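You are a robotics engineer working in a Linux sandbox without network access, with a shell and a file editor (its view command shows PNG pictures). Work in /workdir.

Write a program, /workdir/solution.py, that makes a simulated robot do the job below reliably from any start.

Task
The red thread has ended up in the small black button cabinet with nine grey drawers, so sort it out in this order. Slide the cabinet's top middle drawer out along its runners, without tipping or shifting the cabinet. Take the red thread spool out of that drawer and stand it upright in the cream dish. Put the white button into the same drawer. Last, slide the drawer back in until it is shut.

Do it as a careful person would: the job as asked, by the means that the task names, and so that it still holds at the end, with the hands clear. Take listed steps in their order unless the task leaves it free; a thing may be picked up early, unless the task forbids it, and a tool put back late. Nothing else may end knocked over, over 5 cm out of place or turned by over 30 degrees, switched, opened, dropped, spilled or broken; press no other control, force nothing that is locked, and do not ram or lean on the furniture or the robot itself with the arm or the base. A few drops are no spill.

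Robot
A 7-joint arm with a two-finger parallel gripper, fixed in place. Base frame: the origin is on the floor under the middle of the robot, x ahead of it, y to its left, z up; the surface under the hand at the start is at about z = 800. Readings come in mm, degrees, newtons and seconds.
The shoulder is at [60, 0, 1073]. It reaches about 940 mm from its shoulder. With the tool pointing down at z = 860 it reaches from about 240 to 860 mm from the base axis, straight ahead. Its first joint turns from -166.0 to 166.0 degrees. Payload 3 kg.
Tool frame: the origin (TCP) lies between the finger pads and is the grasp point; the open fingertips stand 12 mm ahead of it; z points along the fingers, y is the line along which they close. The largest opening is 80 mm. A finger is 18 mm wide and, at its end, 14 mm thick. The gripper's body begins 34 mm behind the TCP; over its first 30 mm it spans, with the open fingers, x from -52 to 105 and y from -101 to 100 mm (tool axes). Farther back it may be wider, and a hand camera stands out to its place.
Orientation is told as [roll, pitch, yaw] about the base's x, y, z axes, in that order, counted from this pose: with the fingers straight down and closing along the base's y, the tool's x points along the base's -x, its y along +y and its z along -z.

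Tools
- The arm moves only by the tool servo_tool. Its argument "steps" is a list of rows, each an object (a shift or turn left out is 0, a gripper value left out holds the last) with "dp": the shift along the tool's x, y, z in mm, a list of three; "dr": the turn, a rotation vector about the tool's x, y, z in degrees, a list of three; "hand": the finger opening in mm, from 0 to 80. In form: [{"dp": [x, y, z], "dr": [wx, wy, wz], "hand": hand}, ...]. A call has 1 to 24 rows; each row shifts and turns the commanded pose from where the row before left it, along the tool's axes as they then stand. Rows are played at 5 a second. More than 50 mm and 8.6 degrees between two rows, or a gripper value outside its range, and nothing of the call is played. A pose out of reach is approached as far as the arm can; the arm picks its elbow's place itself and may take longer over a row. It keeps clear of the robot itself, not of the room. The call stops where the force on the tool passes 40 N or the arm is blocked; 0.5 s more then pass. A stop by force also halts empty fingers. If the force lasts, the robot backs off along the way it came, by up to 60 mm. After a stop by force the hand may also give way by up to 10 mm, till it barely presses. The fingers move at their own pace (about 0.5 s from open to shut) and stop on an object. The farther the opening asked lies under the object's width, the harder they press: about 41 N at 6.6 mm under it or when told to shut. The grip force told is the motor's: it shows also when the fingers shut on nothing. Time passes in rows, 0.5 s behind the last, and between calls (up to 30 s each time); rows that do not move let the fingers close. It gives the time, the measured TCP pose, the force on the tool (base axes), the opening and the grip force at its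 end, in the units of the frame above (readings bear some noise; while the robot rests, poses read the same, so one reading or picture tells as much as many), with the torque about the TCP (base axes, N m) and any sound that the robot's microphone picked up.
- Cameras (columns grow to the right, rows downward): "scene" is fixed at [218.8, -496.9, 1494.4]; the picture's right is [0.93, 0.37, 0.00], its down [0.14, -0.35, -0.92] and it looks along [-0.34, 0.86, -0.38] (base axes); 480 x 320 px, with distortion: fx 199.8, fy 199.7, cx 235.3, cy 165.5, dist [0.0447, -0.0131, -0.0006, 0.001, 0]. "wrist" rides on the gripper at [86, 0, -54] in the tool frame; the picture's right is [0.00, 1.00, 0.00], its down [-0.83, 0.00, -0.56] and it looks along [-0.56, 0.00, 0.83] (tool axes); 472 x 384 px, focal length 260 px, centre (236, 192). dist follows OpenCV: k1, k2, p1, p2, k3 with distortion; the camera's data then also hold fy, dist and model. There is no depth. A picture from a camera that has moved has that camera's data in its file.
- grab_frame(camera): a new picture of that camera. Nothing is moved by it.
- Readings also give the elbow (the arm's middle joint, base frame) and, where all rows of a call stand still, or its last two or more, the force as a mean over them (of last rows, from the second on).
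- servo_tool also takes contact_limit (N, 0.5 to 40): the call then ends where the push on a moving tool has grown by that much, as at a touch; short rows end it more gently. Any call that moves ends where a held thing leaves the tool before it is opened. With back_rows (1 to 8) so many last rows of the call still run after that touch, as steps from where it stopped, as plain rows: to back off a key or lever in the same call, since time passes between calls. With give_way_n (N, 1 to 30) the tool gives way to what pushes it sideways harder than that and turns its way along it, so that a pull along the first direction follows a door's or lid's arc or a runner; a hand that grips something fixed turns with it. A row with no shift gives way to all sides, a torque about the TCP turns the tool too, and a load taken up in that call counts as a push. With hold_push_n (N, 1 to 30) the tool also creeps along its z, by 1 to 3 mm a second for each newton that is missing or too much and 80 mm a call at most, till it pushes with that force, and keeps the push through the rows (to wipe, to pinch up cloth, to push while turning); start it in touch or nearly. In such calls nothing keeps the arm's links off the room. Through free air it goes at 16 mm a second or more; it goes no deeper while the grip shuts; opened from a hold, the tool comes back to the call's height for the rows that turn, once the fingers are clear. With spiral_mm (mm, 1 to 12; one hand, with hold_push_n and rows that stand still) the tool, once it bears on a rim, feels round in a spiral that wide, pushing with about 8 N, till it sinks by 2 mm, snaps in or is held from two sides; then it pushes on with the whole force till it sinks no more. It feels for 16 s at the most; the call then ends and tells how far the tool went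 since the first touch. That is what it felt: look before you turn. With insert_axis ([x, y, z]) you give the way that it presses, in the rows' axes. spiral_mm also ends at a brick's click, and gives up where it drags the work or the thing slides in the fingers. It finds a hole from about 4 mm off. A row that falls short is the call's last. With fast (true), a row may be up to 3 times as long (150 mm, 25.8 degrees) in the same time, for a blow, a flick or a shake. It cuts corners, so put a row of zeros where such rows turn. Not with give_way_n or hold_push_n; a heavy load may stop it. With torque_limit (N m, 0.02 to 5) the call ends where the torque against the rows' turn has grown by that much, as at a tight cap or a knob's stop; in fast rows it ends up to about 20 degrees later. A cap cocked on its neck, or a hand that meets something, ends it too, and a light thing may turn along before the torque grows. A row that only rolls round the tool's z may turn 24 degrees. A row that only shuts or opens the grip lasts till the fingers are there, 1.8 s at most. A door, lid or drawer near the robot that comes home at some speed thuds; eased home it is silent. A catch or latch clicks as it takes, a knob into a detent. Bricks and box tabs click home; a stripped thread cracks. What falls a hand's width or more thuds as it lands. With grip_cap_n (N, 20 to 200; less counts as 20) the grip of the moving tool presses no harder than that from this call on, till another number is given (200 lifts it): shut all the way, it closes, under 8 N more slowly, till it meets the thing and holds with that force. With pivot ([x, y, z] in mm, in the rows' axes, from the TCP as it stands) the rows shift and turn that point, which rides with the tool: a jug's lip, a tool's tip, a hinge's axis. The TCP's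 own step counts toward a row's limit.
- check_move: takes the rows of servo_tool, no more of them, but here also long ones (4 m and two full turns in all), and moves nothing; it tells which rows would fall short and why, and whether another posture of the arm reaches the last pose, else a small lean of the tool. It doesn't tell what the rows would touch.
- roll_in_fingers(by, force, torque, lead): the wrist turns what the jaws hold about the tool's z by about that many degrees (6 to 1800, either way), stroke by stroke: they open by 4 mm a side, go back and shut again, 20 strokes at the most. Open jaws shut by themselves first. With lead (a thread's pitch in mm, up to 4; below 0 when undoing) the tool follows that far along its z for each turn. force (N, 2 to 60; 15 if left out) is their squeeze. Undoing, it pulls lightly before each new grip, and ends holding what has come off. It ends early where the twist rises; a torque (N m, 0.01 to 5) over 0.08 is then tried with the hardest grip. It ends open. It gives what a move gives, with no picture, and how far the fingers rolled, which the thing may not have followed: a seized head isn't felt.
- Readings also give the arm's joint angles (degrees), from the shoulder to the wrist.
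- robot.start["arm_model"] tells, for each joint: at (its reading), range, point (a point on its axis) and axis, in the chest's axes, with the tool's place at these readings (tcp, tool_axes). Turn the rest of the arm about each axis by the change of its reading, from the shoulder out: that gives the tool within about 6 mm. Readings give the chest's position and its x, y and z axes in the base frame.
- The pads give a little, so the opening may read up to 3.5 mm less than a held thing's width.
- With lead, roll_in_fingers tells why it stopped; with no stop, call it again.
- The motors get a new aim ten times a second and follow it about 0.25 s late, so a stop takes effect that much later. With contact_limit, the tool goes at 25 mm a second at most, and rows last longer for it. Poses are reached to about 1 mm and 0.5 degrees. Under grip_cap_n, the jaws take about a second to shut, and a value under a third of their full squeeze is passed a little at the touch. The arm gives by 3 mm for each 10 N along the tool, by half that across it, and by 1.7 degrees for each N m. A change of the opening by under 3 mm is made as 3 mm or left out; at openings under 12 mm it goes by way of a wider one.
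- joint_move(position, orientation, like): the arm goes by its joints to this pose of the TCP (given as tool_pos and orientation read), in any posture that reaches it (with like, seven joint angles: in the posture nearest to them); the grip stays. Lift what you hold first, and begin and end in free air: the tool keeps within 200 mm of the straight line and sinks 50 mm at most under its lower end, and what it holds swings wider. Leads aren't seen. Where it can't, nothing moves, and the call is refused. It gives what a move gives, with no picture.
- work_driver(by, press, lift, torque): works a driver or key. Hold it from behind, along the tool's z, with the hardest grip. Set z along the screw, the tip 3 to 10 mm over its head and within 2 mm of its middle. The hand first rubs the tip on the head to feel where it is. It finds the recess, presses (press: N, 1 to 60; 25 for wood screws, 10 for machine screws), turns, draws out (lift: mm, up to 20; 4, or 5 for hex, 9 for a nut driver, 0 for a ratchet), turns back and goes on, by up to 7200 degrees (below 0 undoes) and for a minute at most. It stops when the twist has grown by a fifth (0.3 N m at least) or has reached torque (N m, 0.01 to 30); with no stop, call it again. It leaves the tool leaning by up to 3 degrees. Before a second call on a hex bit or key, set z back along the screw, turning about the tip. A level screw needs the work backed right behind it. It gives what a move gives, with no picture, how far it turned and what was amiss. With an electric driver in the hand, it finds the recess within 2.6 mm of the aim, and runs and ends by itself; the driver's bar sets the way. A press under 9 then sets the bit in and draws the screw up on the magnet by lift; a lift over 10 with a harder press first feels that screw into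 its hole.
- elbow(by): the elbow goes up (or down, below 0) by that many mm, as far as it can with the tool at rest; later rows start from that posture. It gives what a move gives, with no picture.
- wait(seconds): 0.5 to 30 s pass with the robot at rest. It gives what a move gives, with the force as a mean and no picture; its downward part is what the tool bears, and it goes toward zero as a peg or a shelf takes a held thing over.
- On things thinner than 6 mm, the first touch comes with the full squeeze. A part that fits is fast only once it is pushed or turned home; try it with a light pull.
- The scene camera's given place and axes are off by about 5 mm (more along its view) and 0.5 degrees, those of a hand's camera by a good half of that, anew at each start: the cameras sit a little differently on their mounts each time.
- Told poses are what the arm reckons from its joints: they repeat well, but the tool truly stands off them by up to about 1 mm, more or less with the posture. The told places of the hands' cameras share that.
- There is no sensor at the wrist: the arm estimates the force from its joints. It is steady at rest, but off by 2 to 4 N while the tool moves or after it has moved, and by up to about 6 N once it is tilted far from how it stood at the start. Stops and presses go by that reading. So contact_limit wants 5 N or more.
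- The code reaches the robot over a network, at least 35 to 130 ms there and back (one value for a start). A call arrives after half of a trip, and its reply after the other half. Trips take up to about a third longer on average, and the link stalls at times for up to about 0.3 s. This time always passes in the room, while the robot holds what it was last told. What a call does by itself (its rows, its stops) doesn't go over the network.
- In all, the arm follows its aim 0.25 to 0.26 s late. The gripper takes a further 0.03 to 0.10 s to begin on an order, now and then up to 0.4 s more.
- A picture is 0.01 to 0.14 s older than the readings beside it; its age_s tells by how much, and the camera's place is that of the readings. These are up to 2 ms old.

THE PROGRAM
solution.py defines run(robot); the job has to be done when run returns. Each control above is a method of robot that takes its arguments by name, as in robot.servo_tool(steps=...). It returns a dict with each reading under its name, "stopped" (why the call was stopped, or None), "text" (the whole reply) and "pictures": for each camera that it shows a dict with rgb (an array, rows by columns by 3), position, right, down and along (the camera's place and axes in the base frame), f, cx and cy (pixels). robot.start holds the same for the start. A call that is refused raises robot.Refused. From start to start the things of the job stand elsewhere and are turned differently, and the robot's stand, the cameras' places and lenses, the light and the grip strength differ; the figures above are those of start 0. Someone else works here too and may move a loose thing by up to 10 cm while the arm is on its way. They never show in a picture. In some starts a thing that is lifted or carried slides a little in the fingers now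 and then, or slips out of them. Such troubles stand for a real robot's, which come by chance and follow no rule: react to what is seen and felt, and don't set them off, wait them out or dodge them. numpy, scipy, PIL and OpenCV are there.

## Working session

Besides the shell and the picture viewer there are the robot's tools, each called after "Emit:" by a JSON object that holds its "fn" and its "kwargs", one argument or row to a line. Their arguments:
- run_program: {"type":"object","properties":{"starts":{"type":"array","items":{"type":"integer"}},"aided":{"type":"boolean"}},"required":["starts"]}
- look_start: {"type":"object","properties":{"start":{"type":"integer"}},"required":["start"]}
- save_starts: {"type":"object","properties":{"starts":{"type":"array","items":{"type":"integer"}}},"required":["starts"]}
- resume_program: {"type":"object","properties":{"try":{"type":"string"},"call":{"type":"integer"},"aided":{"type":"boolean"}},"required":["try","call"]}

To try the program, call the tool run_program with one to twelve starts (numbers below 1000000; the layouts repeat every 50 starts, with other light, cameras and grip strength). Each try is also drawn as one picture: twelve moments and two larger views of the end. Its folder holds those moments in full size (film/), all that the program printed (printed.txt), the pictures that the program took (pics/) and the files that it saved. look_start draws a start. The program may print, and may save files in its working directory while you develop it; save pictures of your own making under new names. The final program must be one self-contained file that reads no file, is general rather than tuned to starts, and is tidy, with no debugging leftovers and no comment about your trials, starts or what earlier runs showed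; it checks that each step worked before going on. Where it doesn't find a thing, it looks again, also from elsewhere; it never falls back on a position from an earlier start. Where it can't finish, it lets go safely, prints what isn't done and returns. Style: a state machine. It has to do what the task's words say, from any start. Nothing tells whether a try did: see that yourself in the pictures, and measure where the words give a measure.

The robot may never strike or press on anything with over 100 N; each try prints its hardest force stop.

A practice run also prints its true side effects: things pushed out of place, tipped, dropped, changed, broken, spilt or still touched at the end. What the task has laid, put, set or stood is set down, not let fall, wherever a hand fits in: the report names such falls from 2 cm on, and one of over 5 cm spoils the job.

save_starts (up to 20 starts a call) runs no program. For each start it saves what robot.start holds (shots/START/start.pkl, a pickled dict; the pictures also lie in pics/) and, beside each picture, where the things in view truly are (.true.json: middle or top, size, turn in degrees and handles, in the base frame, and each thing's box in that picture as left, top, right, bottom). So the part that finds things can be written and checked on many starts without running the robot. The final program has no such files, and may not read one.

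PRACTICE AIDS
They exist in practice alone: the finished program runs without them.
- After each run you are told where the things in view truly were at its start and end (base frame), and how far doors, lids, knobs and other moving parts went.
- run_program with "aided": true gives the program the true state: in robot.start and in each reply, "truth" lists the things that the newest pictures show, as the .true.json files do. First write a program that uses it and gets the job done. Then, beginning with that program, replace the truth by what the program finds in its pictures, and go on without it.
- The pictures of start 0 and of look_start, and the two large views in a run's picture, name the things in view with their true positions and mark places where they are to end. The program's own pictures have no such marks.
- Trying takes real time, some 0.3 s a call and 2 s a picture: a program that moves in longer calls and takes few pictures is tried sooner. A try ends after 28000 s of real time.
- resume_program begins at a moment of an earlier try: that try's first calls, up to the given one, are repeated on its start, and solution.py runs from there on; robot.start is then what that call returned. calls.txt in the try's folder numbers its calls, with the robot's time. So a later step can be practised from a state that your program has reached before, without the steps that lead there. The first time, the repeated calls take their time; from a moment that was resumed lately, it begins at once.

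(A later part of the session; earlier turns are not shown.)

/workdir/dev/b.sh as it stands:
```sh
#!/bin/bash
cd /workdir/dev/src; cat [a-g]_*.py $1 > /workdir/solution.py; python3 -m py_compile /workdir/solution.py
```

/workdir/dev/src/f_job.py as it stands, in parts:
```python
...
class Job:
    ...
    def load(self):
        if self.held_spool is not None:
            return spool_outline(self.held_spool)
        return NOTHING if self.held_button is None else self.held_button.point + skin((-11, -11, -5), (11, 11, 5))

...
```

```bash
cd /workdir; cat dev/src/e_plan.py; sed -n 283,306p dev/src/f_job.py
```

```text
# ---------------------------------------------------------------- planning

def skin(low, high, spacing=5.0):
    """Points all over the surface of a box."""
    points = grid(*[np.linspace(a, b, int(np.ceil((b - a) / spacing)) + 1) for a, b in zip(low, high)])
    return points[np.any((points == low) | (points == high), 1)]


HAND = np.vstack([skin((-20, -102, -105), (20, 102, -34)), skin((-30, -102, -160), (30, -30, -45)),
                  skin((-52, -16, -80), (-30, 16, -41)),
                  skin((-23, -13, -23), (0, 13, 0)) @ turn("y", -34).T + (96, 0, -48),
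                  skin((0, -6, -6), (68, 6, 6)) @ turn("y", -17).T + (20, 0, -92)])
WRIST, WRIST_RADIUS = np.outer(np.arange(-130, -250, -12), EZ), 46.0
PAD = skin((-9, 0, -5), (9, 14.5, 12))
SHANK = np.vstack([skin((-10, 8, -15), (10, 21.5, -5)), skin((-10.5, 8, -34), (10.5, 26, -15))])
HEADINGS = np.union1d(np.arange(-45, 31, 5), np.arange(-135, 136, 15))
DISH_WALL = np.linspace((DISH_FLAT + 3, DISH_FLOOR), (DISH_RADIUS - 1, DISH_HEIGHT), 8) - (0, DISH_FLOOR)
DISH_OUTLINE = np.vstack([disc_edge(DISH_RADIUS + 2)[:, 0] + (DISH_HEIGHT - DISH_FLOOR) * EZ,
                          disc_edge(DISH_FLAT + 5)[:, 0] - DISH_FLOOR * EZ])


def spool_outline(spool):
    """Points on the rims of the spool's flanges."""
    side = unit(np.cross(spool.axis, min(np.eye(3), key=lambda axis: abs(axis @ spool.axis))))
    rim = disc_edge(SPOOL_RADIUS, 16)[:, 0] @ np.array([side, np.cross(spool.axis, side), spool.axis])
    return np.vstack([spool.centre + end * SPOOL_HEIGHT / 2 * spool.axis + rim for end in (-1, 1)])


@dataclass
class Scene:
    """What is known of the things: boxes are in the cabinet's axes, all else is in the base frame."""
    cabinet: Cabinet
    drawer: float = 0.0
    dish: np.ndarray = None
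    button: np.ndarray = None
    spool: Spool = None
    outline: np.ndarray = None
    spots: np.ndarray = field(default_factory=lambda: np.zeros((0, 4)))
    baskets: list = field(default_factory=list)

    def furniture(self):
        """Boxes round the cabinet, the drawer, its handle and the baskets."""
        handle = ROWS[2] + HANDLE_RISE
        return [((-CABINET_HALF, 0, 0), (CABINET_HALF, CABINET_DEPTH, CABINET_HEIGHT)),
                drawer_box(self.drawer),
                ((-HANDLE_HALF, -self.drawer - HANDLE_OUT, handle - 5), (HANDLE_HALF, -self.drawer, handle + 5)),
                *self.baskets]

    def boxes(self):
        """All that the hand keeps clear of, but for the dish."""
        width = COLUMNS[2] + HANDLE_HALF
        boxes = [((-999, -999, -99), (999, 999, 0)), ((-999, CABINET_DEPTH + 30, 0), (999, 999, 999))]
        boxes += [((-width, -HANDLE_OUT, row + HANDLE_RISE - 5), (width, 0, row + HANDLE_RISE + 5)) for row in ROWS]
        if self.spool is not None:
            outline = self.cabinet.local(spool_outline(self.spool))
            boxes.append((outline.min(0), outline.max(0)))
        if self.button is not None:
            half = vec(BUTTON_RADIUS, BUTTON_RADIUS, BUTTON_HEIGHT / 2)
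            boxes.append((self.cabinet.local(self.button) - half, self.cabinet.local(self.button) + half))
        return np.array(boxes + self.furniture(), np.float32)

    def is_over_top(self, point, margin=-3):
        return cv2.pointPolygonTest(self.outline, tuple(point[:2]), True) > margin


class Planner:
    """Finds poses and ways on which the arm, the hand and its load keep clear of the scene."""

    def __init__(self, arm, scene, opening, load=NOTHING):
        def both(finger):
            return [(finger + opening / 2 * EY) * (1, side, 1) for side in (-1, 1)]

        self.arm, self.scene, self.boxes = arm, scene, scene.boxes()
        self.hand, self.tips = np.vstack([HAND] + both(SHANK)), np.vstack([load] + both(PAD))
        self.jaws = skin(np.vstack(both(PAD)).min(0), np.vstack(both(PAD)).max(0))

    def gap(self, points, radii=0.0):
        """The least gap between the scene and balls round these points."""
        local = self.scene.cabinet.local(points).T.astype(np.float32, order="C")
        outside = np.maximum(np.maximum(self.boxes[:, 0, :, None] - local, local - self.boxes[:, 1, :, None]), 0)
        squares = np.sum(outside ** 2, 1).min(0)
        if self.scene.dish is not None:
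            x, y, z = (points - self.scene.dish).T
            to_wall = (np.hypot(x, y) - DISH_WALL[:, :1]) ** 2 + (z - DISH_WALL[:, 1:]) ** 2
            squares = np.minimum(squares, to_wall.min(0))
        return np.min(np.sqrt(squares) - radii)

    def room(self, pose, landing=False):
        """The hand's gap at a pose. In a landing the pads and the load are meant to touch and are left out."""
        hand = self.hand if landing else np.vstack([self.hand, self.tips])
        return min(self.gap(pose.point + hand @ pose.tool.T), self.gap(pose.point + WRIST @ pose.tool.T, WRIST_RADIUS))

    def is_clear(self, way, least, landing=False):
        poses = [pose for start, end in zip(way, way[1:]) for pose in between(start, end, 15, 4)]
        return all(self.room(pose, landing) >= least(pose.point) for pose in poses[::4] + poses[2::4] + poses[1::2])

    def can_follow(self, way, mind_forearm=True):
        """Whether the arm gets along the way from its present posture without jerks, its forearm clear."""
        joints, linkage = self.arm.joints, self.arm.linkage
        least = min(FOREARM_GAP, self.gap(*linkage.forearm(joints)) - 3)
        for start, end in zip(way, way[1:]):
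            for pose in between(start, end, 20, 5):
                before, joints = joints, linkage.step(joints, pose)
                if joints is None or np.abs(joints - before).max() > 30:
                    return False
                if mind_forearm and self.gap(*linkage.forearm(joints)) < least:
                    return False
        return self.gap(*linkage.forearm(joints)) >= least

    def clear_ways(self, goal, need, climb=np.inf):
        """Those of some plain ways to the goal on which the hand keeps this gap, the shortest first."""
        start, cabinet = self.arm.pose, self.scene.cabinet
        ends = [(pose.point, self.room(pose) - 1) for pose in (start, goal)]

        def least(point):
            return min(need, *(room + 0.1 * np.linalg.norm(point - end) for end, room in ends))

        def ways_out(pose):
            if cabinet.local(pose.point)[2] > CABINET_HEIGHT:
                return [[pose]]
            outs = [backed(pose, 90)] + [Pose(pose.point - by * cabinet.axes[:, 1], pose.tool) for by in (60, 130)]
            return [[pose]] + [[pose, out] for out in outs if self.is_clear([pose, out], least)]

        def raised(pose):
            height = min(max(start.point[2], goal.point[2]) + climb, cabinet.foot[2] + FREE_HEIGHT)
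            return Pose(vec(*pose.point[:2], max(height, pose.point[2])), aim(bearing(pose.tool[:, 1]) - 90, 0))

        ways = [leave + middle + arrive[::-1] for leave, arrive in itertools.product(ways_out(start), ways_out(goal))
                for middle in ([], [raised(leave[-1])], [raised(arrive[-1])], [raised(leave[-1]), raised(arrive[-1])])]
        ways.sort(key=lambda way: sum(40 + np.linalg.norm(a.point - b.point) for a, b in zip(way, way[1:])))
        return (way[1:] for way in ways if self.is_clear(way, least))

    def way_to(self, goal, need, then=(), climb=np.inf):
        """The shortest clear way that the arm can follow and from whose end it can go on; or None."""
        ways = self.clear_ways(goal, need + 2, climb)
        return next((way for way in ways if self.can_follow([self.arm.pose, *way, *then])), None)

    def best_way(self, goal):
        return next(filter(None, (self.way_to(goal, need) for need in NEEDS)), None)

    def ways_up(self):
        """Clear ways into the open, with the tool unturned or the wrist stiff; first those that the arm can follow."""
        start, cabinet, ways = self.arm.pose, self.scene.cabinet, []
        x, y, z = cabinet.local(start.point)
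        for out in (0, 70):
            above = cabinet.world((x, y - out, max(z, FREE_HEIGHT + 40)))
            for tool in (start.tool, self.arm.linkage.stiff_tool(self.arm.joints, above)):
                ways += itertools.islice(self.clear_ways(Pose(above, tool), NEEDS[1]), 1)
        return sorted(ways, key=lambda way: not self.can_follow([start, *way]))

    def straddles_dish(self, pose):
        """Whether the pads, reaching for a thing beside the dish, would meet its wall as they land or close."""
        if self.scene.dish is None:
            return False
        x, y, z = (pose.point + self.jaws @ pose.tool.T - self.scene.dish).T
        out, wall = np.hypot(x, y), np.interp(z, DISH_WALL[:, 1], DISH_WALL[:, 0])
        return out.max() > DISH_RADIUS + 3 and np.min(out - wall) < 7

    def may_land(self, pose, need):
        """A quick test of whether the hand has room at a pose and on its way in, and the arm can take it there."""
        above = Pose(pose.point + 250 * EZ, pose.tool)
        ways = ([self.arm.pose, *via, pose] for via in ([], [above], [backed(pose, 150)]))
        return (self.room(pose, landing=True) >= need and not self.straddles_dish(pose)
                and self.is_clear([pose, backed(pose, STAND_OFF)], lambda _: need, landing=True)
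                and any(self.can_follow(way, mind_forearm=False) for way in ways))

    def may_slide(self, pose, slide):
        """Whether the hand can make this level shift from a landing, and get away at its end."""
        end = Pose(pose.point + slide, pose.tool)
        return self.may_land(end, NEEDS[-1]) and self.is_clear([pose, end], lambda _: NEEDS[-1], landing=True)

    def landing(self, poses, needs=NEEDS):
        """The first of these poses that has room and can be reached, and the way to its stand-off; or None."""
        low_down = self.scene.cabinet.local(self.arm.pose.point)[2] < CABINET_HEIGHT
        for need, climb in itertools.product(needs, (40, np.inf) if low_down else (np.inf,)):
            for pose in itertools.islice((pose for pose in poses if self.may_land(pose, need)), 12):
                way = self.way_to(backed(pose, STAND_OFF), need, [pose], climb)
                if way:
                    return pose, way
        return None

    def poses(self, holds, places):
        """Poses that bring a hold's point to a place, at any heading; early holds and places come first."""
        rated = []
        for (rank, hold), (order, place) in itertools.product(enumerate(holds), enumerate(places)):
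            outward = bearing(place - self.arm.linkage.points[0])
            for heading in self.scene.cabinet.facing + HEADINGS:
                tool, askew = aim(heading, hold.tilt), abs((heading - outward + 180) % 360 - 180)
                rated.append((12 * rank + 4 * order + askew / 3, Pose(place - tool @ hold.point, tool)))
        return [pose for _, pose in sorted(rated, key=lambda pair: pair[0])]


        """Feels its way in from the stand-off, and goes out again if it is stopped more than this short."""
        self.follow([backed(pose, 24 + slack)])
        if not self.arm.feel(pose.point) and np.linalg.norm(self.arm.actual.point - pose.point) > slack:
            self.arm.go(*backed(pose, STAND_OFF), step=20)
            raise Trouble("the fingers met something on their way in")

    def touch_down(self, pose):
        """Goes in from the stand-off and creeps down till it touches. Gives how far over the pose that was."""
        self.follow([backed(pose._replace(point=pose.point + 8 * EZ), 25)])
        for height, step in ((8, 10), (4, 2), (-13, 0.7)):
            if not self.arm.feel(pose.point + height * EZ, step):
                return self.arm.actual.point[2] - pose.point[2]
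        self.back_out()
        raise Trouble("no surface was felt")

    def slide_under_fingertip(self, pose, slide):
        """Presses lightly on a thing and takes it along. False if its top isn't felt at the pose."""
        on_top = abs(self.touch_down(pose)) < 4
        if on_top:
            self.arm.shift(-2 * EZ, step=0.7)
            self.arm.shift(slide, step=2)
        self.back_out()
        return on_top
```

```bash
cd /workdir; sed -i 's/\btrial\b/candidate/g' dev/src/b_vision.py; dev/b.sh; awk 'length>120' solution.py; sed -n 207,217p solution.py; ls runs shots | grep -E "(^|start)(18[89]|19[0-9])$"; cp solution.py dev/final_candidate.py; md5sum solution.py
```

```text
            return guess, 0.0, 0

        def misses(candidate):
            return np.sum(normal * (view.project(model(candidate)[:, 0]) - found), 1)[strong]

        def cost(candidate):
            miss = misses(candidate) / (reach / 4)
            return np.concatenate([np.sign(miss) * np.sqrt(np.log1p(miss ** 2)), (candidate - guess) / spread])

        values = least_squares(cost, values, x_scale=spread, max_nfev=20).x
    agree = int(np.sum(np.abs(misses(values)) < 1.2))
63bdf6d2ec1806364309020a723b469c  solution.py
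```

Emit:
{"fn": "run_program", "kwargs": {
  "starts": [188,189,190,191,192,193,194,195,196,197,198,199]
}}

```text
start 188: the program ran to its end; ended at 131 s after 96 calls; force stops 0; side effects: none; picture: runs/045_start188/film.png
truly, at the start (base frame, mm): top centre drawer of the button cabinet middle [280.0, 768.0, 987.0], slid to 0.0 (shut 0.0, open 115.0); button dish top [341.0, 532.0, 806.0], turned 179.0 degrees; button middle [149.0, 512.0, 802.0], turned 104.0 degrees; top centre drawer of the button cabinet top [280.0, 752.0, 965.0], turned -90.0 degrees
truly, at the end (base frame, mm): top centre drawer of the button cabinet middle [279.0, 772.0, 987.0], slid to 0.0 (shut 0.0, open 115.0); thread spool middle [347.0, 525.0, 828.0], turned -89.0 degrees; button dish top [341.0, 532.0, 806.0], turned 179.0 degrees; top right drawer of the button cabinet middle [378.0, 771.0, 987.0], slid to 0.0 (shut 0.0, open 115.0); top left drawer of the button cabinet middle [180.0, 773.0, 987.0], slid to 0.0 (shut 0.0, open 115.0); button dish middle [341.0, 532.0, 813.0], turned 179.0 degrees; middle centre drawer of the button cabinet middle [279.0, 772.0, 908.0], slid to 0.0 (shut 0.0, open 115.0); button cabinet middle [279.0, 778.0, 920.0], turned -91.0 degrees; middle right drawer of the button cabinet middle [378.0, 771.0, 908.0], slid to 0.0 (shut 0.0, open 115.0); middle left drawer of the button cabinet middle [180.0, 773.0, 908.0], slid to 0.0 (shut 0.0, open 115.0); bottom centre drawer of the button cabinet middle [279.0, 772.0, 830.0], slid to 0.0 (shut 0.0, open 115.0); button middle [500.0, 470.0, 802.0], turned -90.0 degrees; bottom right drawer of the button cabinet middle [378.0, 771.0, 830.0], slid to 0.0 (shut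 0.0, open 115.0); bottom left drawer of the button cabinet middle [180.0, 773.0, 830.0], slid to 0.0 (shut 0.0, open 115.0)
truly, parts that move: top centre drawer of the button cabinet slides from 0 (shut) to 115 (open) mm: 0 at the start, 0 to 110.5 on the way, 0 at the end; top left drawer of the button cabinet slides from 0 (shut) to 115 (open) mm: 0 at the start, 0 to 0 on the way, 0 at the end; top right drawer of the button cabinet slides from 0 (shut) to 115 (open) mm: 0 at the start, 0 to 0 on the way, 0 at the end; middle centre drawer of the button cabinet slides from 0 (shut) to 115 (open) mm: 0 at the start, 0 to 0 on the way, 0 at the end; middle left drawer of the button cabinet slides from 0 (shut) to 115 (open) mm: 0 at the start, 0 to 0 on the way, 0 at the end; middle right drawer of the button cabinet slides from 0 (shut) to 115 (open) mm: 0 at the start, 0 to 0 on the way, 0 at the end; bottom centre drawer of the button cabinet slides from 0 (shut) to 115 (open) mm: 0 at the start, 0 to 0 on the way, 0 at the end; bottom left drawer of the button cabinet slides from 0 (shut) to 115 (open) mm: 0 at the start, 0 to 0 on the way, 0 at the end
Done: the spool stands in the dish, the white button is in the drawer, and the drawer is shut.

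start 189: the program ran to its end; ended at 158 s after 122 calls; force stops 0; side effects: none; picture: runs/045_start189/film.png
truly, at the start (base frame, mm): top centre drawer of the button cabinet middle [280.0, 668.0, 987.0], slid to 0.0 (shut 0.0, open 115.0); button dish top [330.0, 431.0, 806.0], turned -35.0 degrees; button middle [347.0, 540.0, 802.0], turned 7.0 degrees; top left drawer of the button cabinet middle [181.0, 668.0, 987.0], slid to 0.0 (shut 0.0, open 115.0); middle left drawer of the button cabinet middle [181.0, 668.0, 908.0], slid to 0.0 (shut 0.0, open 115.0); top right drawer of the button cabinet middle [379.0, 668.0, 987.0], slid to 0.0 (shut 0.0, open 115.0); button cabinet middle [280.0, 675.0, 920.0], turned -90.0 degrees; middle centre drawer of the button cabinet middle [280.0, 668.0, 908.0], slid to 0.0 (shut 0.0, open 115.0)
truly, at the end (base frame, mm): top centre drawer of the button cabinet middle [279.0, 669.0, 987.0], slid to 0.1 (shut 0.0, open 115.0); thread spool middle [331.0, 430.0, 828.0], turned -112.0 degrees; button dish top [330.0, 431.0, 806.0], turned -35.0 degrees; top left drawer of the button cabinet middle [180.0, 670.0, 987.0], slid to 0.0 (shut 0.0, open 115.0); top right drawer of the button cabinet middle [377.0, 668.0, 987.0], slid to 0.0 (shut 0.0, open 115.0); button dish middle [330.0, 431.0, 813.0], turned -35.0 degrees; middle centre drawer of the button cabinet middle [279.0, 669.0, 908.0], slid to 0.0 (shut 0.0, open 115.0); button cabinet middle [279.0, 676.0, 920.0], turned -91.0 degrees; middle left drawer of the button cabinet middle [180.0, 670.0, 908.0], slid to 0.0 (shut 0.0, open 115.0); middle right drawer of the button cabinet middle [377.0, 668.0, 908.0], slid to 0.0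 (shut 0.0, open 115.0); bottom centre drawer of the button cabinet middle [279.0, 669.0, 830.0], slid to 0.0 (shut 0.0, open 115.0); button middle [500.0, 370.0, 802.0], turned -90.0 degrees; bottom left drawer of the button cabinet middle [180.0, 670.0, 830.0], slid to 0.0 (shut 0.0, open 115.0); bottom right drawer of the button cabinet middle [377.0, 668.0, 830.0], slid to 0.0 (shut 0.0, open 115.0)
truly, parts that move: top centre drawer of the button cabinet slides from 0 (shut) to 115 (open) mm: 0 at the start, 0 to 110.5 on the way, 0.1 at the end; top left drawer of the button cabinet slides from 0 (shut) to 115 (open) mm: 0 at the start, 0 to 0 on the way, 0 at the end; middle left drawer of the button cabinet slides from 0 (shut) to 115 (open) mm: 0 at the start, 0 to 0 on the way, 0 at the end; top right drawer of the button cabinet slides from 0 (shut) to 115 (open) mm: 0 at the start, 0 to 0 on the way, 0 at the end; middle centre drawer of the button cabinet slides from 0 (shut) to 115 (open) mm: 0 at the start, 0 to 0 on the way, 0 at the end; middle right drawer of the button cabinet slides from 0 (shut) to 115 (open) mm: 0 at the start, 0 to 0 on the way, 0 at the end; bottom centre drawer of the button cabinet slides from 0 (shut) to 115 (open) mm: 0 at the start, 0 to 0 on the way, 0 at the end; bottom right drawer of the button cabinet slides from 0 (shut) to 115 (open) mm: 0 at the start, 0 to 0 on the way, 0 at the end
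Done: the spool stands in the dish, the white button is in the drawer, and the drawer is shut.

start 190: the program ran to its end; ended at 121 s after 84 calls; force stops 0; side effects: none; picture: runs/045_start190/film.png
truly, at the start (base frame, mm): top centre drawer of the button cabinet middle [230.0, 718.0, 987.0], slid to 0.0 (shut 0.0, open 115.0); button dish top [281.0, 468.0, 806.0], turned 148.0 degrees; button middle [169.0, 384.0, 802.0], turned -176.0 degrees
truly, at the end (base frame, mm): top centre drawer of the button cabinet middle [231.0, 721.0, 987.0], slid to 0.0 (shut 0.0, open 115.0); thread spool middle [283.0, 459.0, 828.0], turned -103.0 degrees; button dish top [281.0, 468.0, 806.0], turned 148.0 degrees; top right drawer of the button cabinet middle [329.0, 721.0, 987.0], slid to 0.0 (shut 0.0, open 115.0); top left drawer of the button cabinet middle [132.0, 720.0, 987.0], slid to 0.0 (shut 0.0, open 115.0); button middle [230.0, 752.0, 968.0], turned -90.0 degrees; button dish middle [281.0, 468.0, 813.0], turned 148.0 degrees; middle centre drawer of the button cabinet middle [231.0, 721.0, 908.0], slid to 0.0 (shut 0.0, open 115.0); button cabinet middle [230.0, 728.0, 920.0], turned -90.0 degrees; middle right drawer of the button cabinet middle [329.0, 721.0, 908.0], slid to 0.0 (shut 0.0, open 115.0); middle left drawer of the button cabinet middle [132.0, 720.0, 908.0], slid to 0.0 (shut 0.0, open 115.0); bottom centre drawer of the button cabinet middle [231.0, 721.0, 830.0], slid to 0.0 (shut 0.0, open 115.0); button middle [450.0, 420.0, 802.0], turned -90.0 degrees; bottom right drawer of the button cabinet middle [329.0, 721.0, 830.0], slid to 0.0 (shut 0.0, open 115.0); bottom left drawer of the button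 cabinet middle [132.0, 720.0, 830.0], slid to 0.0 (shut 0.0, open 115.0)
truly, parts that move: top centre drawer of the button cabinet slides from 0 (shut) to 115 (open) mm: 0 at the start, 0 to 109.4 on the way, 0 at the end; top right drawer of the button cabinet slides from 0 (shut) to 115 (open) mm: 0 at the start, 0 to 0 on the way, 0 at the end; top left drawer of the button cabinet slides from 0 (shut) to 115 (open) mm: 0 at the start, 0 to 0 on the way, 0 at the end; middle centre drawer of the button cabinet slides from 0 (shut) to 115 (open) mm: 0 at the start, 0 to 0 on the way, 0 at the end; middle right drawer of the button cabinet slides from 0 (shut) to 115 (open) mm: 0 at the start, 0 to 0 on the way, 0 at the end; middle left drawer of the button cabinet slides from 0 (shut) to 115 (open) mm: 0 at the start, 0 to 0 on the way, 0 at the end; bottom centre drawer of the button cabinet slides from 0 (shut) to 115 (open) mm: 0 at the start, 0 to 0 on the way, 0 at the end; bottom right drawer of the button cabinet slides from 0 (shut) to 115 (open) mm: 0 at the start, 0 to 0 on the way, 0 at the end
Done: the spool stands in the dish, the white button is in the drawer, and the drawer is shut.

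start 191: the program ran to its end; ended at 166 s after 122 calls; force stops 0; side effects: none; picture: runs/045_start191/film.png
truly, at the start (base frame, mm): top centre drawer of the button cabinet middle [280.0, 768.0, 987.0], slid to 0.0 (shut 0.0, open 115.0); button dish top [247.0, 532.0, 806.0], turned 37.0 degrees; button middle [311.0, 634.0, 802.0], turned 0.0 degrees
truly, at the end (base frame, mm): top centre drawer of the button cabinet middle [279.0, 768.0, 987.0], slid to 0.0 (shut 0.0, open 115.0); thread spool middle [246.0, 529.0, 828.0], turned -108.0 degrees; button dish top [247.0, 532.0, 806.0], turned 37.0 degrees; top right drawer of the button cabinet middle [378.0, 766.0, 987.0], slid to 0.0 (shut 0.0, open 115.0); top left drawer of the button cabinet middle [180.0, 769.0, 987.0], slid to 0.0 (shut 0.0, open 115.0); button dish middle [247.0, 532.0, 813.0], turned 37.0 degrees; middle centre drawer of the button cabinet middle [279.0, 768.0, 908.0], slid to 0.0 (shut 0.0, open 115.0); button cabinet middle [279.0, 774.0, 920.0], turned -91.0 degrees; middle right drawer of the button cabinet middle [378.0, 766.0, 908.0], slid to 0.0 (shut 0.0, open 115.0); middle left drawer of the button cabinet middle [180.0, 769.0, 908.0], slid to 0.0 (shut 0.0, open 115.0); bottom centre drawer of the button cabinet middle [279.0, 768.0, 830.0], slid to 0.0 (shut 0.0, open 115.0); button middle [500.0, 470.0, 802.0], turned -90.0 degrees; bottom right drawer of the button cabinet middle [378.0, 766.0, 830.0], slid to 0.0 (shut 0.0, open 115.0); bottom left drawer of the button cabinet middle [180.0, 769.0, 830.0], slid to 0.0 (shut 0.0, open 115.0)
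truly, parts that move: top centre drawer of the button cabinet slides from 0 (shut) to 115 (open) mm: 0 at the start, 0 to 108.7 on the way, 0 at the end; top left drawer of the button cabinet slides from 0 (shut) to 115 (open) mm: 0 at the start, 0 to 0 on the way, 0 at the end; top right drawer of the button cabinet slides from 0 (shut) to 115 (open) mm: 0 at the start, 0 to 0 on the way, 0 at the end; middle centre drawer of the button cabinet slides from 0 (shut) to 115 (open) mm: 0 at the start, 0 to 0 on the way, 0 at the end; middle left drawer of the button cabinet slides from 0 (shut) to 115 (open) mm: 0 at the start, 0 to 0 on the way, 0 at the end; middle right drawer of the button cabinet slides from 0 (shut) to 115 (open) mm: 0 at the start, 0 to 0 on the way, 0 at the end; bottom centre drawer of the button cabinet slides from 0 (shut) to 115 (open) mm: 0 at the start, 0 to 0 on the way, 0 at the end; bottom left drawer of the button cabinet slides from 0 (shut) to 115 (open) mm: 0 at the start, 0 to 0 on the way, 0 at the end
Done: the spool stands in the dish, the white button is in the drawer, and the drawer is shut.

start 192: the program ran to its end; ended at 151 s after 107 calls; force stops 0; side effects: none; picture: runs/045_start192/film.png
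truly, at the start (base frame, mm): top centre drawer of the button cabinet middle [280.0, 718.0, 987.0], slid to 0.0 (shut 0.0, open 115.0); button dish top [339.0, 464.0, 806.0], turned 126.0 degrees; button middle [341.0, 589.0, 802.0], turned 29.0 degrees
truly, at the end (base frame, mm): top centre drawer of the button cabinet middle [281.0, 724.0, 987.0], slid to 0.2 (shut 0.0, open 115.0); thread spool middle [340.0, 453.0, 828.0], turned -102.0 degrees; button dish top [339.0, 464.0, 806.0], turned 126.0 degrees; top right drawer of the button cabinet middle [380.0, 724.0, 987.0], slid to 0.0 (shut 0.0, open 115.0); top left drawer of the button cabinet middle [182.0, 723.0, 987.0], slid to 0.0 (shut 0.0, open 115.0); button dish middle [339.0, 464.0, 813.0], turned 126.0 degrees; middle centre drawer of the button cabinet middle [281.0, 724.0, 908.0], slid to 0.0 (shut 0.0, open 115.0); button cabinet middle [281.0, 731.0, 920.0], turned -90.0 degrees; middle right drawer of the button cabinet middle [380.0, 724.0, 908.0], slid to 0.0 (shut 0.0, open 115.0); middle left drawer of the button cabinet middle [182.0, 723.0, 908.0], slid to 0.0 (shut 0.0, open 115.0); bottom centre drawer of the button cabinet middle [281.0, 724.0, 830.0], slid to 0.0 (shut 0.0, open 115.0); button middle [500.0, 420.0, 802.0], turned -90.0 degrees; bottom right drawer of the button cabinet middle [380.0, 724.0, 830.0], slid to 0.0 (shut 0.0, open 115.0); bottom left drawer of the button cabinet middle [182.0, 723.0, 830.0], slid to 0.0 (shut 0.0, open 115.0)
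truly, parts that move: top centre drawer of the button cabinet slides from 0 (shut) to 115 (open) mm: 0 at the start, 0 to 112.3 on the way, 0.2 at the end; top right drawer of the button cabinet slides from 0 (shut) to 115 (open) mm: 0 at the start, 0 to 0 on the way, 0 at the end; top left drawer of the button cabinet slides from 0 (shut) to 115 (open) mm: 0 at the start, 0 to 0 on the way, 0 at the end; middle centre drawer of the button cabinet slides from 0 (shut) to 115 (open) mm: 0 at the start, 0 to 0 on the way, 0 at the end; middle right drawer of the button cabinet slides from 0 (shut) to 115 (open) mm: 0 at the start, 0 to 0 on the way, 0 at the end; middle left drawer of the button cabinet slides from 0 (shut) to 115 (open) mm: 0 at the start, 0 to 0 on the way, 0 at the end; bottom centre drawer of the button cabinet slides from 0 (shut) to 115 (open) mm: 0 at the start, 0 to 0 on the way, 0 at the end; bottom right drawer of the button cabinet slides from 0 (shut) to 115 (open) mm: 0 at the start, 0 to 0 on the way, 0 at the end
Done: the spool stands in the dish, the white button is in the drawer, and the drawer is shut.

start 193: the program ran to its end; ended at 159 s after 104 calls; force stops 0; side effects: none; picture: runs/045_start193/film.png
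truly, at the start (base frame, mm): top centre drawer of the button cabinet middle [330.0, 668.0, 987.0], slid to 0.0 (shut 0.0, open 115.0); button dish top [403.0, 497.0, 806.0], turned -147.0 degrees; button middle [441.0, 365.0, 802.0], turned 44.0 degrees; top left drawer of the button cabinet middle [231.0, 668.0, 987.0], slid to 0.0 (shut 0.0, open 115.0)
truly, at the end (base frame, mm): top centre drawer of the button cabinet middle [329.0, 670.0, 987.0], slid to 0.0 (shut 0.0, open 115.0); thread spool middle [401.0, 486.0, 828.0], turned -142.0 degrees; button dish top [403.0, 497.0, 806.0], turned -147.0 degrees; top right drawer of the button cabinet middle [428.0, 670.0, 987.0], slid to 0.0 (shut 0.0, open 115.0); top left drawer of the button cabinet middle [230.0, 671.0, 987.0], slid to 0.0 (shut 0.0, open 115.0); middle centre drawer of the button cabinet middle [329.0, 670.0, 908.0], slid to 0.0 (shut 0.0, open 115.0); button cabinet middle [329.0, 677.0, 920.0], turned -90.0 degrees; button dish middle [403.0, 497.0, 813.0], turned -147.0 degrees; middle right drawer of the button cabinet middle [428.0, 670.0, 908.0], slid to 0.0 (shut 0.0, open 115.0); middle left drawer of the button cabinet middle [230.0, 671.0, 908.0], slid to 0.0 (shut 0.0, open 115.0); bottom centre drawer of the button cabinet middle [329.0, 670.0, 830.0], slid to 0.0 (shut 0.0, open 115.0); button middle [550.0, 370.0, 802.0], turned -90.0 degrees; bottom right drawer of the button cabinet middle [428.0, 670.0, 830.0], slid to 0.0 (shut 0.0, open 115.0); bottom left drawer of the button cabinet middle [230.0, 671.0, 830.0], slid to 0.0 (shut 0.0, open 115.0)
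truly, parts that move: top centre drawer of the button cabinet slides from 0 (shut) to 115 (open) mm: 0 at the start, 0 to 111.2 on the way, 0 at the end; top left drawer of the button cabinet slides from 0 (shut) to 115 (open) mm: 0 at the start, 0 to 0 on the way, 0 at the end; top right drawer of the button cabinet slides from 0 (shut) to 115 (open) mm: 0 at the start, 0 to 0 on the way, 0 at the end; middle centre drawer of the button cabinet slides from 0 (shut) to 115 (open) mm: 0 at the start, 0 to 0 on the way, 0 at the end; middle left drawer of the button cabinet slides from 0 (shut) to 115 (open) mm: 0 at the start, 0 to 0 on the way, 0 at the end; middle right drawer of the button cabinet slides from 0 (shut) to 115 (open) mm: 0 at the start, 0 to 0 on the way, 0 at the end; bottom centre drawer of the button cabinet slides from 0 (shut) to 115 (open) mm: 0 at the start, 0 to 0 on the way, 0 at the end; bottom left drawer of the button cabinet slides from 0 (shut) to 115 (open) mm: 0 at the start, 0 to 0 on the way, 0 at the end
Done: the spool stands in the dish, the white button is in the drawer, and the drawer is shut.

start 194: the program ran to its end; ended at 166 s after 117 calls; force stops 0; side effects: none; picture: runs/045_start194/film.png
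truly, at the start (base frame, mm): top centre drawer of the button cabinet middle [330.0, 668.0, 987.0], slid to 0.0 (shut 0.0, open 115.0); button dish top [405.0, 426.0, 806.0], turned 85.0 degrees; button middle [282.0, 548.0, 802.0], turned 162.0 degrees
truly, at the end (base frame, mm): top centre drawer of the button cabinet middle [331.0, 669.0, 987.0], slid to 0.0 (shut 0.0, open 115.0); thread spool middle [405.0, 425.0, 828.0], turned -128.0 degrees; button dish top [405.0, 426.0, 806.0], turned 84.0 degrees; top right drawer of the button cabinet middle [430.0, 669.0, 987.0], slid to 0.0 (shut 0.0, open 115.0); top left drawer of the button cabinet middle [232.0, 669.0, 987.0], slid to 0.0 (shut 0.0, open 115.0); button middle [331.0, 700.0, 968.0], turned -90.0 degrees; button dish middle [405.0, 426.0, 813.0], turned 84.0 degrees; middle centre drawer of the button cabinet middle [331.0, 669.0, 908.0], slid to 0.0 (shut 0.0, open 115.0); button cabinet middle [331.0, 676.0, 920.0], turned -90.0 degrees; middle right drawer of the button cabinet middle [430.0, 669.0, 908.0], slid to 0.0 (shut 0.0, open 115.0); middle left drawer of the button cabinet middle [232.0, 669.0, 908.0], slid to 0.0 (shut 0.0, open 115.0); bottom centre drawer of the button cabinet middle [331.0, 669.0, 830.0], slid to 0.0 (shut 0.0, open 115.0); button middle [550.0, 370.0, 802.0], turned -90.0 degrees; bottom right drawer of the button cabinet middle [430.0, 669.0, 830.0], slid to 0.0 (shut 0.0, open 115.0); bottom left drawer of the button cabinet middle [232.0, 669.0, 830.0], slid to 0.0 (shut 0.0, open 115.0)
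truly, parts that move: top centre drawer of the button cabinet slides from 0 (shut) to 115 (open) mm: 0 at the start, 0 to 108.6 on the way, 0 at the end; top right drawer of the button cabinet slides from 0 (shut) to 115 (open) mm: 0 at the start, 0 to 0 on the way, 0 at the end; top left drawer of the button cabinet slides from 0 (shut) to 115 (open) mm: 0 at the start, 0 to 0 on the way, 0 at the end; middle centre drawer of the button cabinet slides from 0 (shut) to 115 (open) mm: 0 at the start, 0 to 0 on the way, 0 at the end; middle right drawer of the button cabinet slides from 0 (shut) to 115 (open) mm: 0 at the start, 0 to 0 on the way, 0 at the end; middle left drawer of the button cabinet slides from 0 (shut) to 115 (open) mm: 0 at the start, 0 to 0 on the way, 0 at the end; bottom centre drawer of the button cabinet slides from 0 (shut) to 115 (open) mm: 0 at the start, 0 to 0 on the way, 0 at the end; bottom right drawer of the button cabinet slides from 0 (shut) to 115 (open) mm: 0 at the start, 0 to 0 on the way, 0 at the end
Done: the spool stands in the dish, the white button is in the drawer, and the drawer is shut.

start 195: the program ran to its end; ended at 161 s after 121 calls; force stops 0; side effects: none; picture: runs/045_start195/film.png
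truly, at the start (base frame, mm): top centre drawer of the button cabinet middle [330.0, 718.0, 987.0], slid to 0.0 (shut 0.0, open 115.0); button dish top [250.0, 462.0, 806.0], turned 179.0 degrees
truly, at the end (base frame, mm): top centre drawer of the button cabinet middle [328.0, 720.0, 987.0], slid to 0.0 (shut 0.0, open 115.0); thread spool middle [249.0, 461.0, 828.0], turned -106.0 degrees; button dish top [250.0, 462.0, 806.0], turned 179.0 degrees; top right drawer of the button cabinet middle [427.0, 719.0, 987.0], slid to 0.0 (shut 0.0, open 115.0); top left drawer of the button cabinet middle [230.0, 722.0, 987.0], slid to 0.0 (shut 0.0, open 115.0); button middle [329.0, 752.0, 968.0], turned -91.0 degrees; button dish middle [250.0, 462.0, 813.0], turned 179.0 degrees; middle centre drawer of the button cabinet middle [328.0, 720.0, 908.0], slid to 0.0 (shut 0.0, open 115.0); button cabinet middle [328.0, 727.0, 920.0], turned -91.0 degrees; middle right drawer of the button cabinet middle [427.0, 719.0, 908.0], slid to 0.0 (shut 0.0, open 115.0); middle left drawer of the button cabinet middle [230.0, 722.0, 908.0], slid to 0.0 (shut 0.0, open 115.0); bottom centre drawer of the button cabinet middle [328.0, 720.0, 830.0], slid to 0.0 (shut 0.0, open 115.0); button middle [550.0, 420.0, 802.0], turned -90.0 degrees; bottom right drawer of the button cabinet middle [427.0, 719.0, 830.0], slid to 0.0 (shut 0.0, open 115.0); bottom left drawer of the button cabinet middle [230.0, 722.0, 830.0], slid to 0.0 (shut 0.0, open 115.0)
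truly, parts that move: top centre drawer of the button cabinet slides from 0 (shut) to 115 (open) mm: 0 at the start, 0 to 111.2 on the way, 0 at the end; top right drawer of the button cabinet slides from 0 (shut) to 115 (open) mm: 0 at the start, 0 to 0 on the way, 0 at the end; top left drawer of the button cabinet slides from 0 (shut) to 115 (open) mm: 0 at the start, 0 to 0 on the way, 0 at the end; middle centre drawer of the button cabinet slides from 0 (shut) to 115 (open) mm: 0 at the start, 0 to 0 on the way, 0 at the end; middle right drawer of the button cabinet slides from 0 (shut) to 115 (open) mm: 0 at the start, 0 to 0 on the way, 0 at the end; middle left drawer of the button cabinet slides from 0 (shut) to 115 (open) mm: 0 at the start, 0 to 0 on the way, 0 at the end; bottom centre drawer of the button cabinet slides from 0 (shut) to 115 (open) mm: 0 at the start, 0 to 0 on the way, 0 at the end; bottom right drawer of the button cabinet slides from 0 (shut) to 115 (open) mm: 0 at the start, 0 to 0 on the way, 0 at the end
Done: the spool stands in the dish, the white button is in the drawer, and the drawer is shut.

start 196: the program ran to its end; ended at 146 s after 105 calls; force stops 0; side effects: none; picture: runs/045_start196/film.png
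truly, at the start (base frame, mm): top centre drawer of the button cabinet middle [230.0, 668.0, 987.0], slid to 0.0 (shut 0.0, open 115.0); button dish top [184.0, 367.0, 806.0], turned -62.0 degrees; button middle [211.0, 462.0, 802.0], turned -174.0 degrees; top left drawer of the button cabinet middle [131.0, 668.0, 987.0], slid to 0.0 (shut 0.0, open 115.0); middle left drawer of the button cabinet middle [131.0, 668.0, 908.0], slid to 0.0 (shut 0.0, open 115.0); top right drawer of the button cabinet middle [329.0, 668.0, 987.0], slid to 0.0 (shut 0.0, open 115.0); middle centre drawer of the button cabinet middle [230.0, 668.0, 908.0], slid to 0.0 (shut 0.0, open 115.0); button dish middle [184.0, 367.0, 813.0], turned -62.0 degrees; button cabinet middle [230.0, 675.0, 920.0], turned -90.0 degrees
truly, at the end (base frame, mm): top centre drawer of the button cabinet middle [230.0, 669.0, 987.0], slid to 0.0 (shut 0.0, open 115.0); thread spool middle [184.0, 365.0, 828.0], turned -105.0 degrees; button dish top [184.0, 367.0, 806.0], turned -62.0 degrees; top right drawer of the button cabinet middle [328.0, 669.0, 987.0], slid to 0.0 (shut 0.0, open 115.0); top left drawer of the button cabinet middle [131.0, 670.0, 987.0], slid to 0.0 (shut 0.0, open 115.0); button dish middle [184.0, 367.0, 813.0], turned -62.0 degrees; middle centre drawer of the button cabinet middle [230.0, 669.0, 908.0], slid to 0.0 (shut 0.0, open 115.0); button cabinet middle [230.0, 676.0, 920.0], turned -90.0 degrees; middle right drawer of the button cabinet middle [328.0, 669.0, 908.0], slid to 0.0 (shut 0.0, open 115.0); middle left drawer of the button cabinet middle [131.0, 670.0, 908.0], slid to 0.0 (shut 0.0, open 115.0); bottom centre drawer of the button cabinet middle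 [230.0, 669.0, 830.0], slid to 0.0 (shut 0.0, open 115.0); button middle [450.0, 370.0, 802.0], turned -90.0 degrees; bottom right drawer of the button cabinet middle [328.0, 669.0, 830.0], slid to 0.0 (shut 0.0, open 115.0); bottom left drawer of the button cabinet middle [131.0, 670.0, 830.0], slid to 0.0 (shut 0.0, open 115.0)
truly, parts that move: top centre drawer of the button cabinet slides from 0 (shut) to 115 (open) mm: 0 at the start, 0 to 111.6 on the way, 0 at the end; top left drawer of the button cabinet slides from 0 (shut) to 115 (open) mm: 0 at the start, 0 to 0 on the way, 0 at the end; middle left drawer of the button cabinet slides from 0 (shut) to 115 (open) mm: 0 at the start, 0 to 0 on the way, 0 at the end; top right drawer of the button cabinet slides from 0 (shut) to 115 (open) mm: 0 at the start, 0 to 0 on the way, 0 at the end; middle centre drawer of the button cabinet slides from 0 (shut) to 115 (open) mm: 0 at the start, 0 to 0 on the way, 0 at the end; middle right drawer of the button cabinet slides from 0 (shut) to 115 (open) mm: 0 at the start, 0 to 0 on the way, 0 at the end; bottom centre drawer of the button cabinet slides from 0 (shut) to 115 (open) mm: 0 at the start, 0 to 0 on the way, 0 at the end; bottom left drawer of the button cabinet slides from 0 (shut) to 115 (open) mm: 0 at the start, 0 to 0 on the way, 0 at the end
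Done: the spool stands in the dish, the white button is in the drawer, and the drawer is shut.

start 197: the program ran to its end; ended at 130 s after 100 calls; force stops 0; side effects: none; picture: runs/045_start197/film.png
truly, at the start (base frame, mm): top centre drawer of the button cabinet middle [230.0, 718.0, 987.0], slid to 0.0 (shut 0.0, open 115.0); button dish top [260.0, 468.0, 806.0], turned 145.0 degrees; button middle [170.0, 417.0, 802.0], turned -75.0 degrees; top left drawer of the button cabinet middle [131.0, 718.0, 987.0], slid to 0.0 (shut 0.0, open 115.0)
truly, at the end (base frame, mm): top centre drawer of the button cabinet middle [230.0, 719.0, 987.0], slid to 0.0 (shut 0.0, open 115.0); thread spool middle [262.0, 466.0, 828.0], turned -113.0 degrees; button dish top [260.0, 468.0, 806.0], turned 145.0 degrees; top right drawer of the button cabinet middle [329.0, 719.0, 987.0], slid to 0.0 (shut 0.0, open 115.0); top left drawer of the button cabinet middle [132.0, 720.0, 987.0], slid to 0.0 (shut 0.0, open 115.0); button middle [230.0, 750.0, 968.0], turned -91.0 degrees; button dish middle [260.0, 468.0, 813.0], turned 145.0 degrees; middle centre drawer of the button cabinet middle [230.0, 719.0, 908.0], slid to 0.0 (shut 0.0, open 115.0); button cabinet middle [230.0, 726.0, 920.0], turned -90.0 degrees; middle right drawer of the button cabinet middle [329.0, 719.0, 908.0], slid to 0.0 (shut 0.0, open 115.0); middle left drawer of the button cabinet middle [132.0, 720.0, 908.0], slid to 0.0 (shut 0.0, open 115.0); bottom centre drawer of the button cabinet middle [230.0, 719.0, 830.0], slid to 0.0 (shut 0.0, open 115.0); button middle [450.0, 420.0, 802.0], turned -90.0 degrees; bottom right drawer of the button cabinet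 middle [329.0, 719.0, 830.0], slid to 0.0 (shut 0.0, open 115.0); bottom left drawer of the button cabinet middle [132.0, 720.0, 830.0], slid to 0.0 (shut 0.0, open 115.0)
truly, parts that move: top centre drawer of the button cabinet slides from 0 (shut) to 115 (open) mm: 0 at the start, 0 to 109.5 on the way, 0 at the end; top left drawer of the button cabinet slides from 0 (shut) to 115 (open) mm: 0 at the start, 0 to 0 on the way, 0 at the end; top right drawer of the button cabinet slides from 0 (shut) to 115 (open) mm: 0 at the start, 0 to 0 on the way, 0 at the end; middle centre drawer of the button cabinet slides from 0 (shut) to 115 (open) mm: 0 at the start, 0 to 0 on the way, 0 at the end; middle right drawer of the button cabinet slides from 0 (shut) to 115 (open) mm: 0 at the start, 0 to 0 on the way, 0 at the end; middle left drawer of the button cabinet slides from 0 (shut) to 115 (open) mm: 0 at the start, 0 to 0 on the way, 0 at the end; bottom centre drawer of the button cabinet slides from 0 (shut) to 115 (open) mm: 0 at the start, 0 to 0 on the way, 0 at the end; bottom right drawer of the button cabinet slides from 0 (shut) to 115 (open) mm: 0 at the start, 0 to 0 on the way, 0 at the end
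Done: the spool stands in the dish, the white button is in the drawer, and the drawer is shut.

start 198: the program ran to its end; ended at 118 s after 83 calls; force stops 0; side effects: none; picture: runs/045_start198/film.png
truly, at the start (base frame, mm): top centre drawer of the button cabinet middle [230.0, 768.0, 987.0], slid to 0.0 (shut 0.0, open 115.0); button dish top [324.0, 524.0, 806.0], turned 80.0 degrees
truly, at the end (base frame, mm): top centre drawer of the button cabinet middle [230.0, 769.0, 987.0], slid to 0.0 (shut 0.0, open 115.0); thread spool middle [324.0, 526.0, 828.0], turned -179.0 degrees; button dish top [324.0, 524.0, 806.0], turned 80.0 degrees; top right drawer of the button cabinet middle [329.0, 769.0, 987.0], slid to 0.0 (shut 0.0, open 115.0); top left drawer of the button cabinet middle [132.0, 769.0, 987.0], slid to 0.0 (shut 0.0, open 115.0); button middle [230.0, 801.0, 968.0], turned -91.0 degrees; middle centre drawer of the button cabinet middle [230.0, 769.0, 908.0], slid to 0.0 (shut 0.0, open 115.0); button dish middle [324.0, 524.0, 813.0], turned 80.0 degrees; button cabinet middle [230.0, 776.0, 920.0], turned -90.0 degrees; middle right drawer of the button cabinet middle [329.0, 769.0, 908.0], slid to 0.0 (shut 0.0, open 115.0); middle left drawer of the button cabinet middle [132.0, 769.0, 908.0], slid to 0.0 (shut 0.0, open 115.0); bottom centre drawer of the button cabinet middle [230.0, 769.0, 830.0], slid to 0.0 (shut 0.0, open 115.0); button middle [450.0, 470.0, 802.0], turned -90.0 degrees; bottom right drawer of the button cabinet middle [329.0, 769.0, 830.0], slid to 0.0 (shut 0.0, open 115.0); bottom left drawer of the button cabinet middle [132.0, 769.0, 830.0], slid to 0.0 (shut 0.0, open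 115.0)
truly, parts that move: top centre drawer of the button cabinet slides from 0 (shut) to 115 (open) mm: 0 at the start, 0 to 107.6 on the way, 0 at the end; top right drawer of the button cabinet slides from 0 (shut) to 115 (open) mm: 0 at the start, 0 to 0 on the way, 0 at the end; top left drawer of the button cabinet slides from 0 (shut) to 115 (open) mm: 0 at the start, 0 to 0 on the way, 0 at the end; middle centre drawer of the button cabinet slides from 0 (shut) to 115 (open) mm: 0 at the start, 0 to 0 on the way, 0 at the end; middle right drawer of the button cabinet slides from 0 (shut) to 115 (open) mm: 0 at the start, 0 to 0 on the way, 0 at the end; middle left drawer of the button cabinet slides from 0 (shut) to 115 (open) mm: 0 at the start, 0 to 0 on the way, 0 at the end; bottom centre drawer of the button cabinet slides from 0 (shut) to 115 (open) mm: 0 at the start, 0 to 0 on the way, 0 at the end; bottom right drawer of the button cabinet slides from 0 (shut) to 115 (open) mm: 0 at the start, 0 to 0 on the way, 0 at the end
Done: the spool stands in the dish, the white button is in the drawer, and the drawer is shut.

start 199: the program ran to its end; ended at 149 s after 108 calls; force stops 0; side effects: none; picture: runs/045_start199/film.png
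truly, at the start (base frame, mm): top centre drawer of the button cabinet middle [280.0, 768.0, 987.0], slid to 0.0 (shut 0.0, open 115.0); button dish top [222.0, 516.0, 806.0], turned -39.0 degrees; button middle [256.0, 655.0, 802.0], turned 155.0 degrees
truly, at the end (base frame, mm): top centre drawer of the button cabinet middle [281.0, 769.0, 987.0], slid to 0.3 (shut 0.0, open 115.0); thread spool middle [225.0, 504.0, 828.0], turned -112.0 degrees; button dish top [222.0, 516.0, 806.0], turned -39.0 degrees; top right drawer of the button cabinet middle [380.0, 770.0, 987.0], slid to 0.0 (shut 0.0, open 115.0); top left drawer of the button cabinet middle [183.0, 768.0, 987.0], slid to 0.0 (shut 0.0, open 115.0); button middle [281.0, 800.0, 968.0], turned -89.0 degrees; button dish middle [222.0, 516.0, 813.0], turned -39.0 degrees; middle centre drawer of the button cabinet middle [281.0, 769.0, 908.0], slid to 0.0 (shut 0.0, open 115.0); button cabinet middle [281.0, 776.0, 920.0], turned -90.0 degrees; middle right drawer of the button cabinet middle [380.0, 770.0, 908.0], slid to 0.0 (shut 0.0, open 115.0); middle left drawer of the button cabinet middle [183.0, 768.0, 908.0], slid to 0.0 (shut 0.0, open 115.0); button middle [500.0, 470.0, 802.0], turned -90.0 degrees; bottom centre drawer of the button cabinet middle [281.0, 769.0, 830.0], slid to 0.0 (shut 0.0, open 115.0); bottom right drawer of the button cabinet middle [380.0, 770.0, 830.0], slid to 0.0 (shut 0.0, open 115.0); bottom left drawer of the button cabinet middle [183.0, 768.0, 830.0], slid to 0.0 (shut 0.0, open 115.0)
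truly, parts that move: top centre drawer of the button cabinet slides from 0 (shut) to 115 (open) mm: 0 at the start, 0 to 111.2 on the way, 0.3 at the end; top right drawer of the button cabinet slides from 0 (shut) to 115 (open) mm: 0 at the start, 0 to 0 on the way, 0 at the end; top left drawer of the button cabinet slides from 0 (shut) to 115 (open) mm: 0 at the start, 0 to 0 on the way, 0 at the end; middle centre drawer of the button cabinet slides from 0 (shut) to 115 (open) mm: 0 at the start, 0 to 0 on the way, 0 at the end; middle right drawer of the button cabinet slides from 0 (shut) to 115 (open) mm: 0 at the start, 0 to 0 on the way, 0 at the end; middle left drawer of the button cabinet slides from 0 (shut) to 115 (open) mm: 0 at the start, 0 to 0 on the way, 0 at the end; bottom centre drawer of the button cabinet slides from 0 (shut) to 115 (open) mm: 0 at the start, 0 to 0 on the way, 0 at the end; bottom right drawer of the button cabinet slides from 0 (shut) to 115 (open) mm: 0 at the start, 0 to 0 on the way, 0 at the end
Done: the spool stands in the dish, the white button is in the drawer, and the drawer is shut.
```

```bash
cd /workdir; ls runs/045_start188 runs/045_start188/pics | head -60; cat runs/045_start188/calls.txt | tail -26; cat runs/045_start188/pics/$(ls runs/045_start188/pics | grep json | tail -1) | head -c 900
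```

```text
runs/045_start188:
calls.txt
film
film.png
pics
printed.txt
solution.py

runs/045_start188/pics:
000_scene.json
000_scene.png
000_wrist.json
000_wrist.png
001_wrist.json
001_wrist.png
003_wrist.json
003_wrist.png
006_wrist.json
006_wrist.png
008_wrist.json
008_wrist.png
018_wrist.json
018_wrist.png
029_wrist.json
029_wrist.png
031_wrist.json
031_wrist.png
047_wrist.json
047_wrist.png
058_wrist.json
058_wrist.png
072_wrist.json
072_wrist.png
074_wrist.json
074_wrist.png
100_wrist.json
100_wrist.png
102_wrist.json
102_wrist.png
104_wrist.json
104_wrist.png
118_wrist.json
118_wrist.png
71 96.0 s servo_tool
72 97.0 s servo_tool
73 98.4 s servo_tool
74 100.2 s servo_tool
75 101.6 s servo_tool
76 102.3 s servo_tool
77 103.6 s servo_tool
78 104.8 s servo_tool
79 106.2 s servo_tool
80 107.3 s servo_tool
81 107.4 s grab_frame
82 108.9 s servo_tool
83 109.0 s grab_frame
84 111.0 s servo_tool
85 111.0 s grab_frame
86 111.8 s servo_tool
87 113.5 s servo_tool
88 115.0 s servo_tool
89 115.7 s servo_tool
90 121.1 s servo_tool
91 125.7 s servo_tool
92 127.0 s servo_tool
93 128.4 s servo_tool
94 130.3 s servo_tool
95 131.3 s servo_tool
96 131.4 s grab_frame
{"position": [277.8, 434.4, 1217.5], "right": [-1.0, 0.0026, 0.0039], "down": [0.0041, 0.8957, 0.4446], "along": [-0.0023, 0.4447, -0.8957], "f": 260.5, "cx": 236.0, "cy": 192.0, "age_s": 0.14}
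```

```bash
cd /workdir; cat > dev/endcheck.py <<'E'
import sys,glob,json,numpy as np
from PIL import Image,ImageDraw
run=sys.argv[1]; ds=sorted(glob.glob(f'runs/{run}_start*'))
A=Image.new('RGB',(4*330,3*330)); B=Image.new('RGB',(4*354,3*288))
for i,d in enumerate(ds):
    js=sorted(glob.glob(d+'/pics/*_wrist.json'))
    cams=[json.load(open(j)) for j in js]
    # drawer view: camera about 1164 high with the fingers straight down
    k=[n for n,c in enumerate(cams) if abs(c['position'][2]-1164)<8 and abs(c['along'][2]+0.83)<0.02][-1]
    im=Image.open(js[k][:-4]+'png').convert('RGB').crop((166,120,306,260)).resize((330,330),Image.BICUBIC)
    ImageDraw.Draw(im).text((4,4),d[-3:]+f' pic {k+1}/{len(js)}',fill=(255,255,0)); A.paste(im,(i%4*330,i//4*330))
    im=Image.open(js[-1][:-4]+'png').convert('RGB').resize((354,288),Image.BICUBIC)
    ImageDraw.Draw(im).text((4,4),d[-3:],fill=(255,255,0)); B.paste(im,(i%4*354,i//4*288))
A.save('dev/inside.png'); B.save('dev/ends.png')
E
python3 dev/endcheck.py 045
```

```text
(no output)
```

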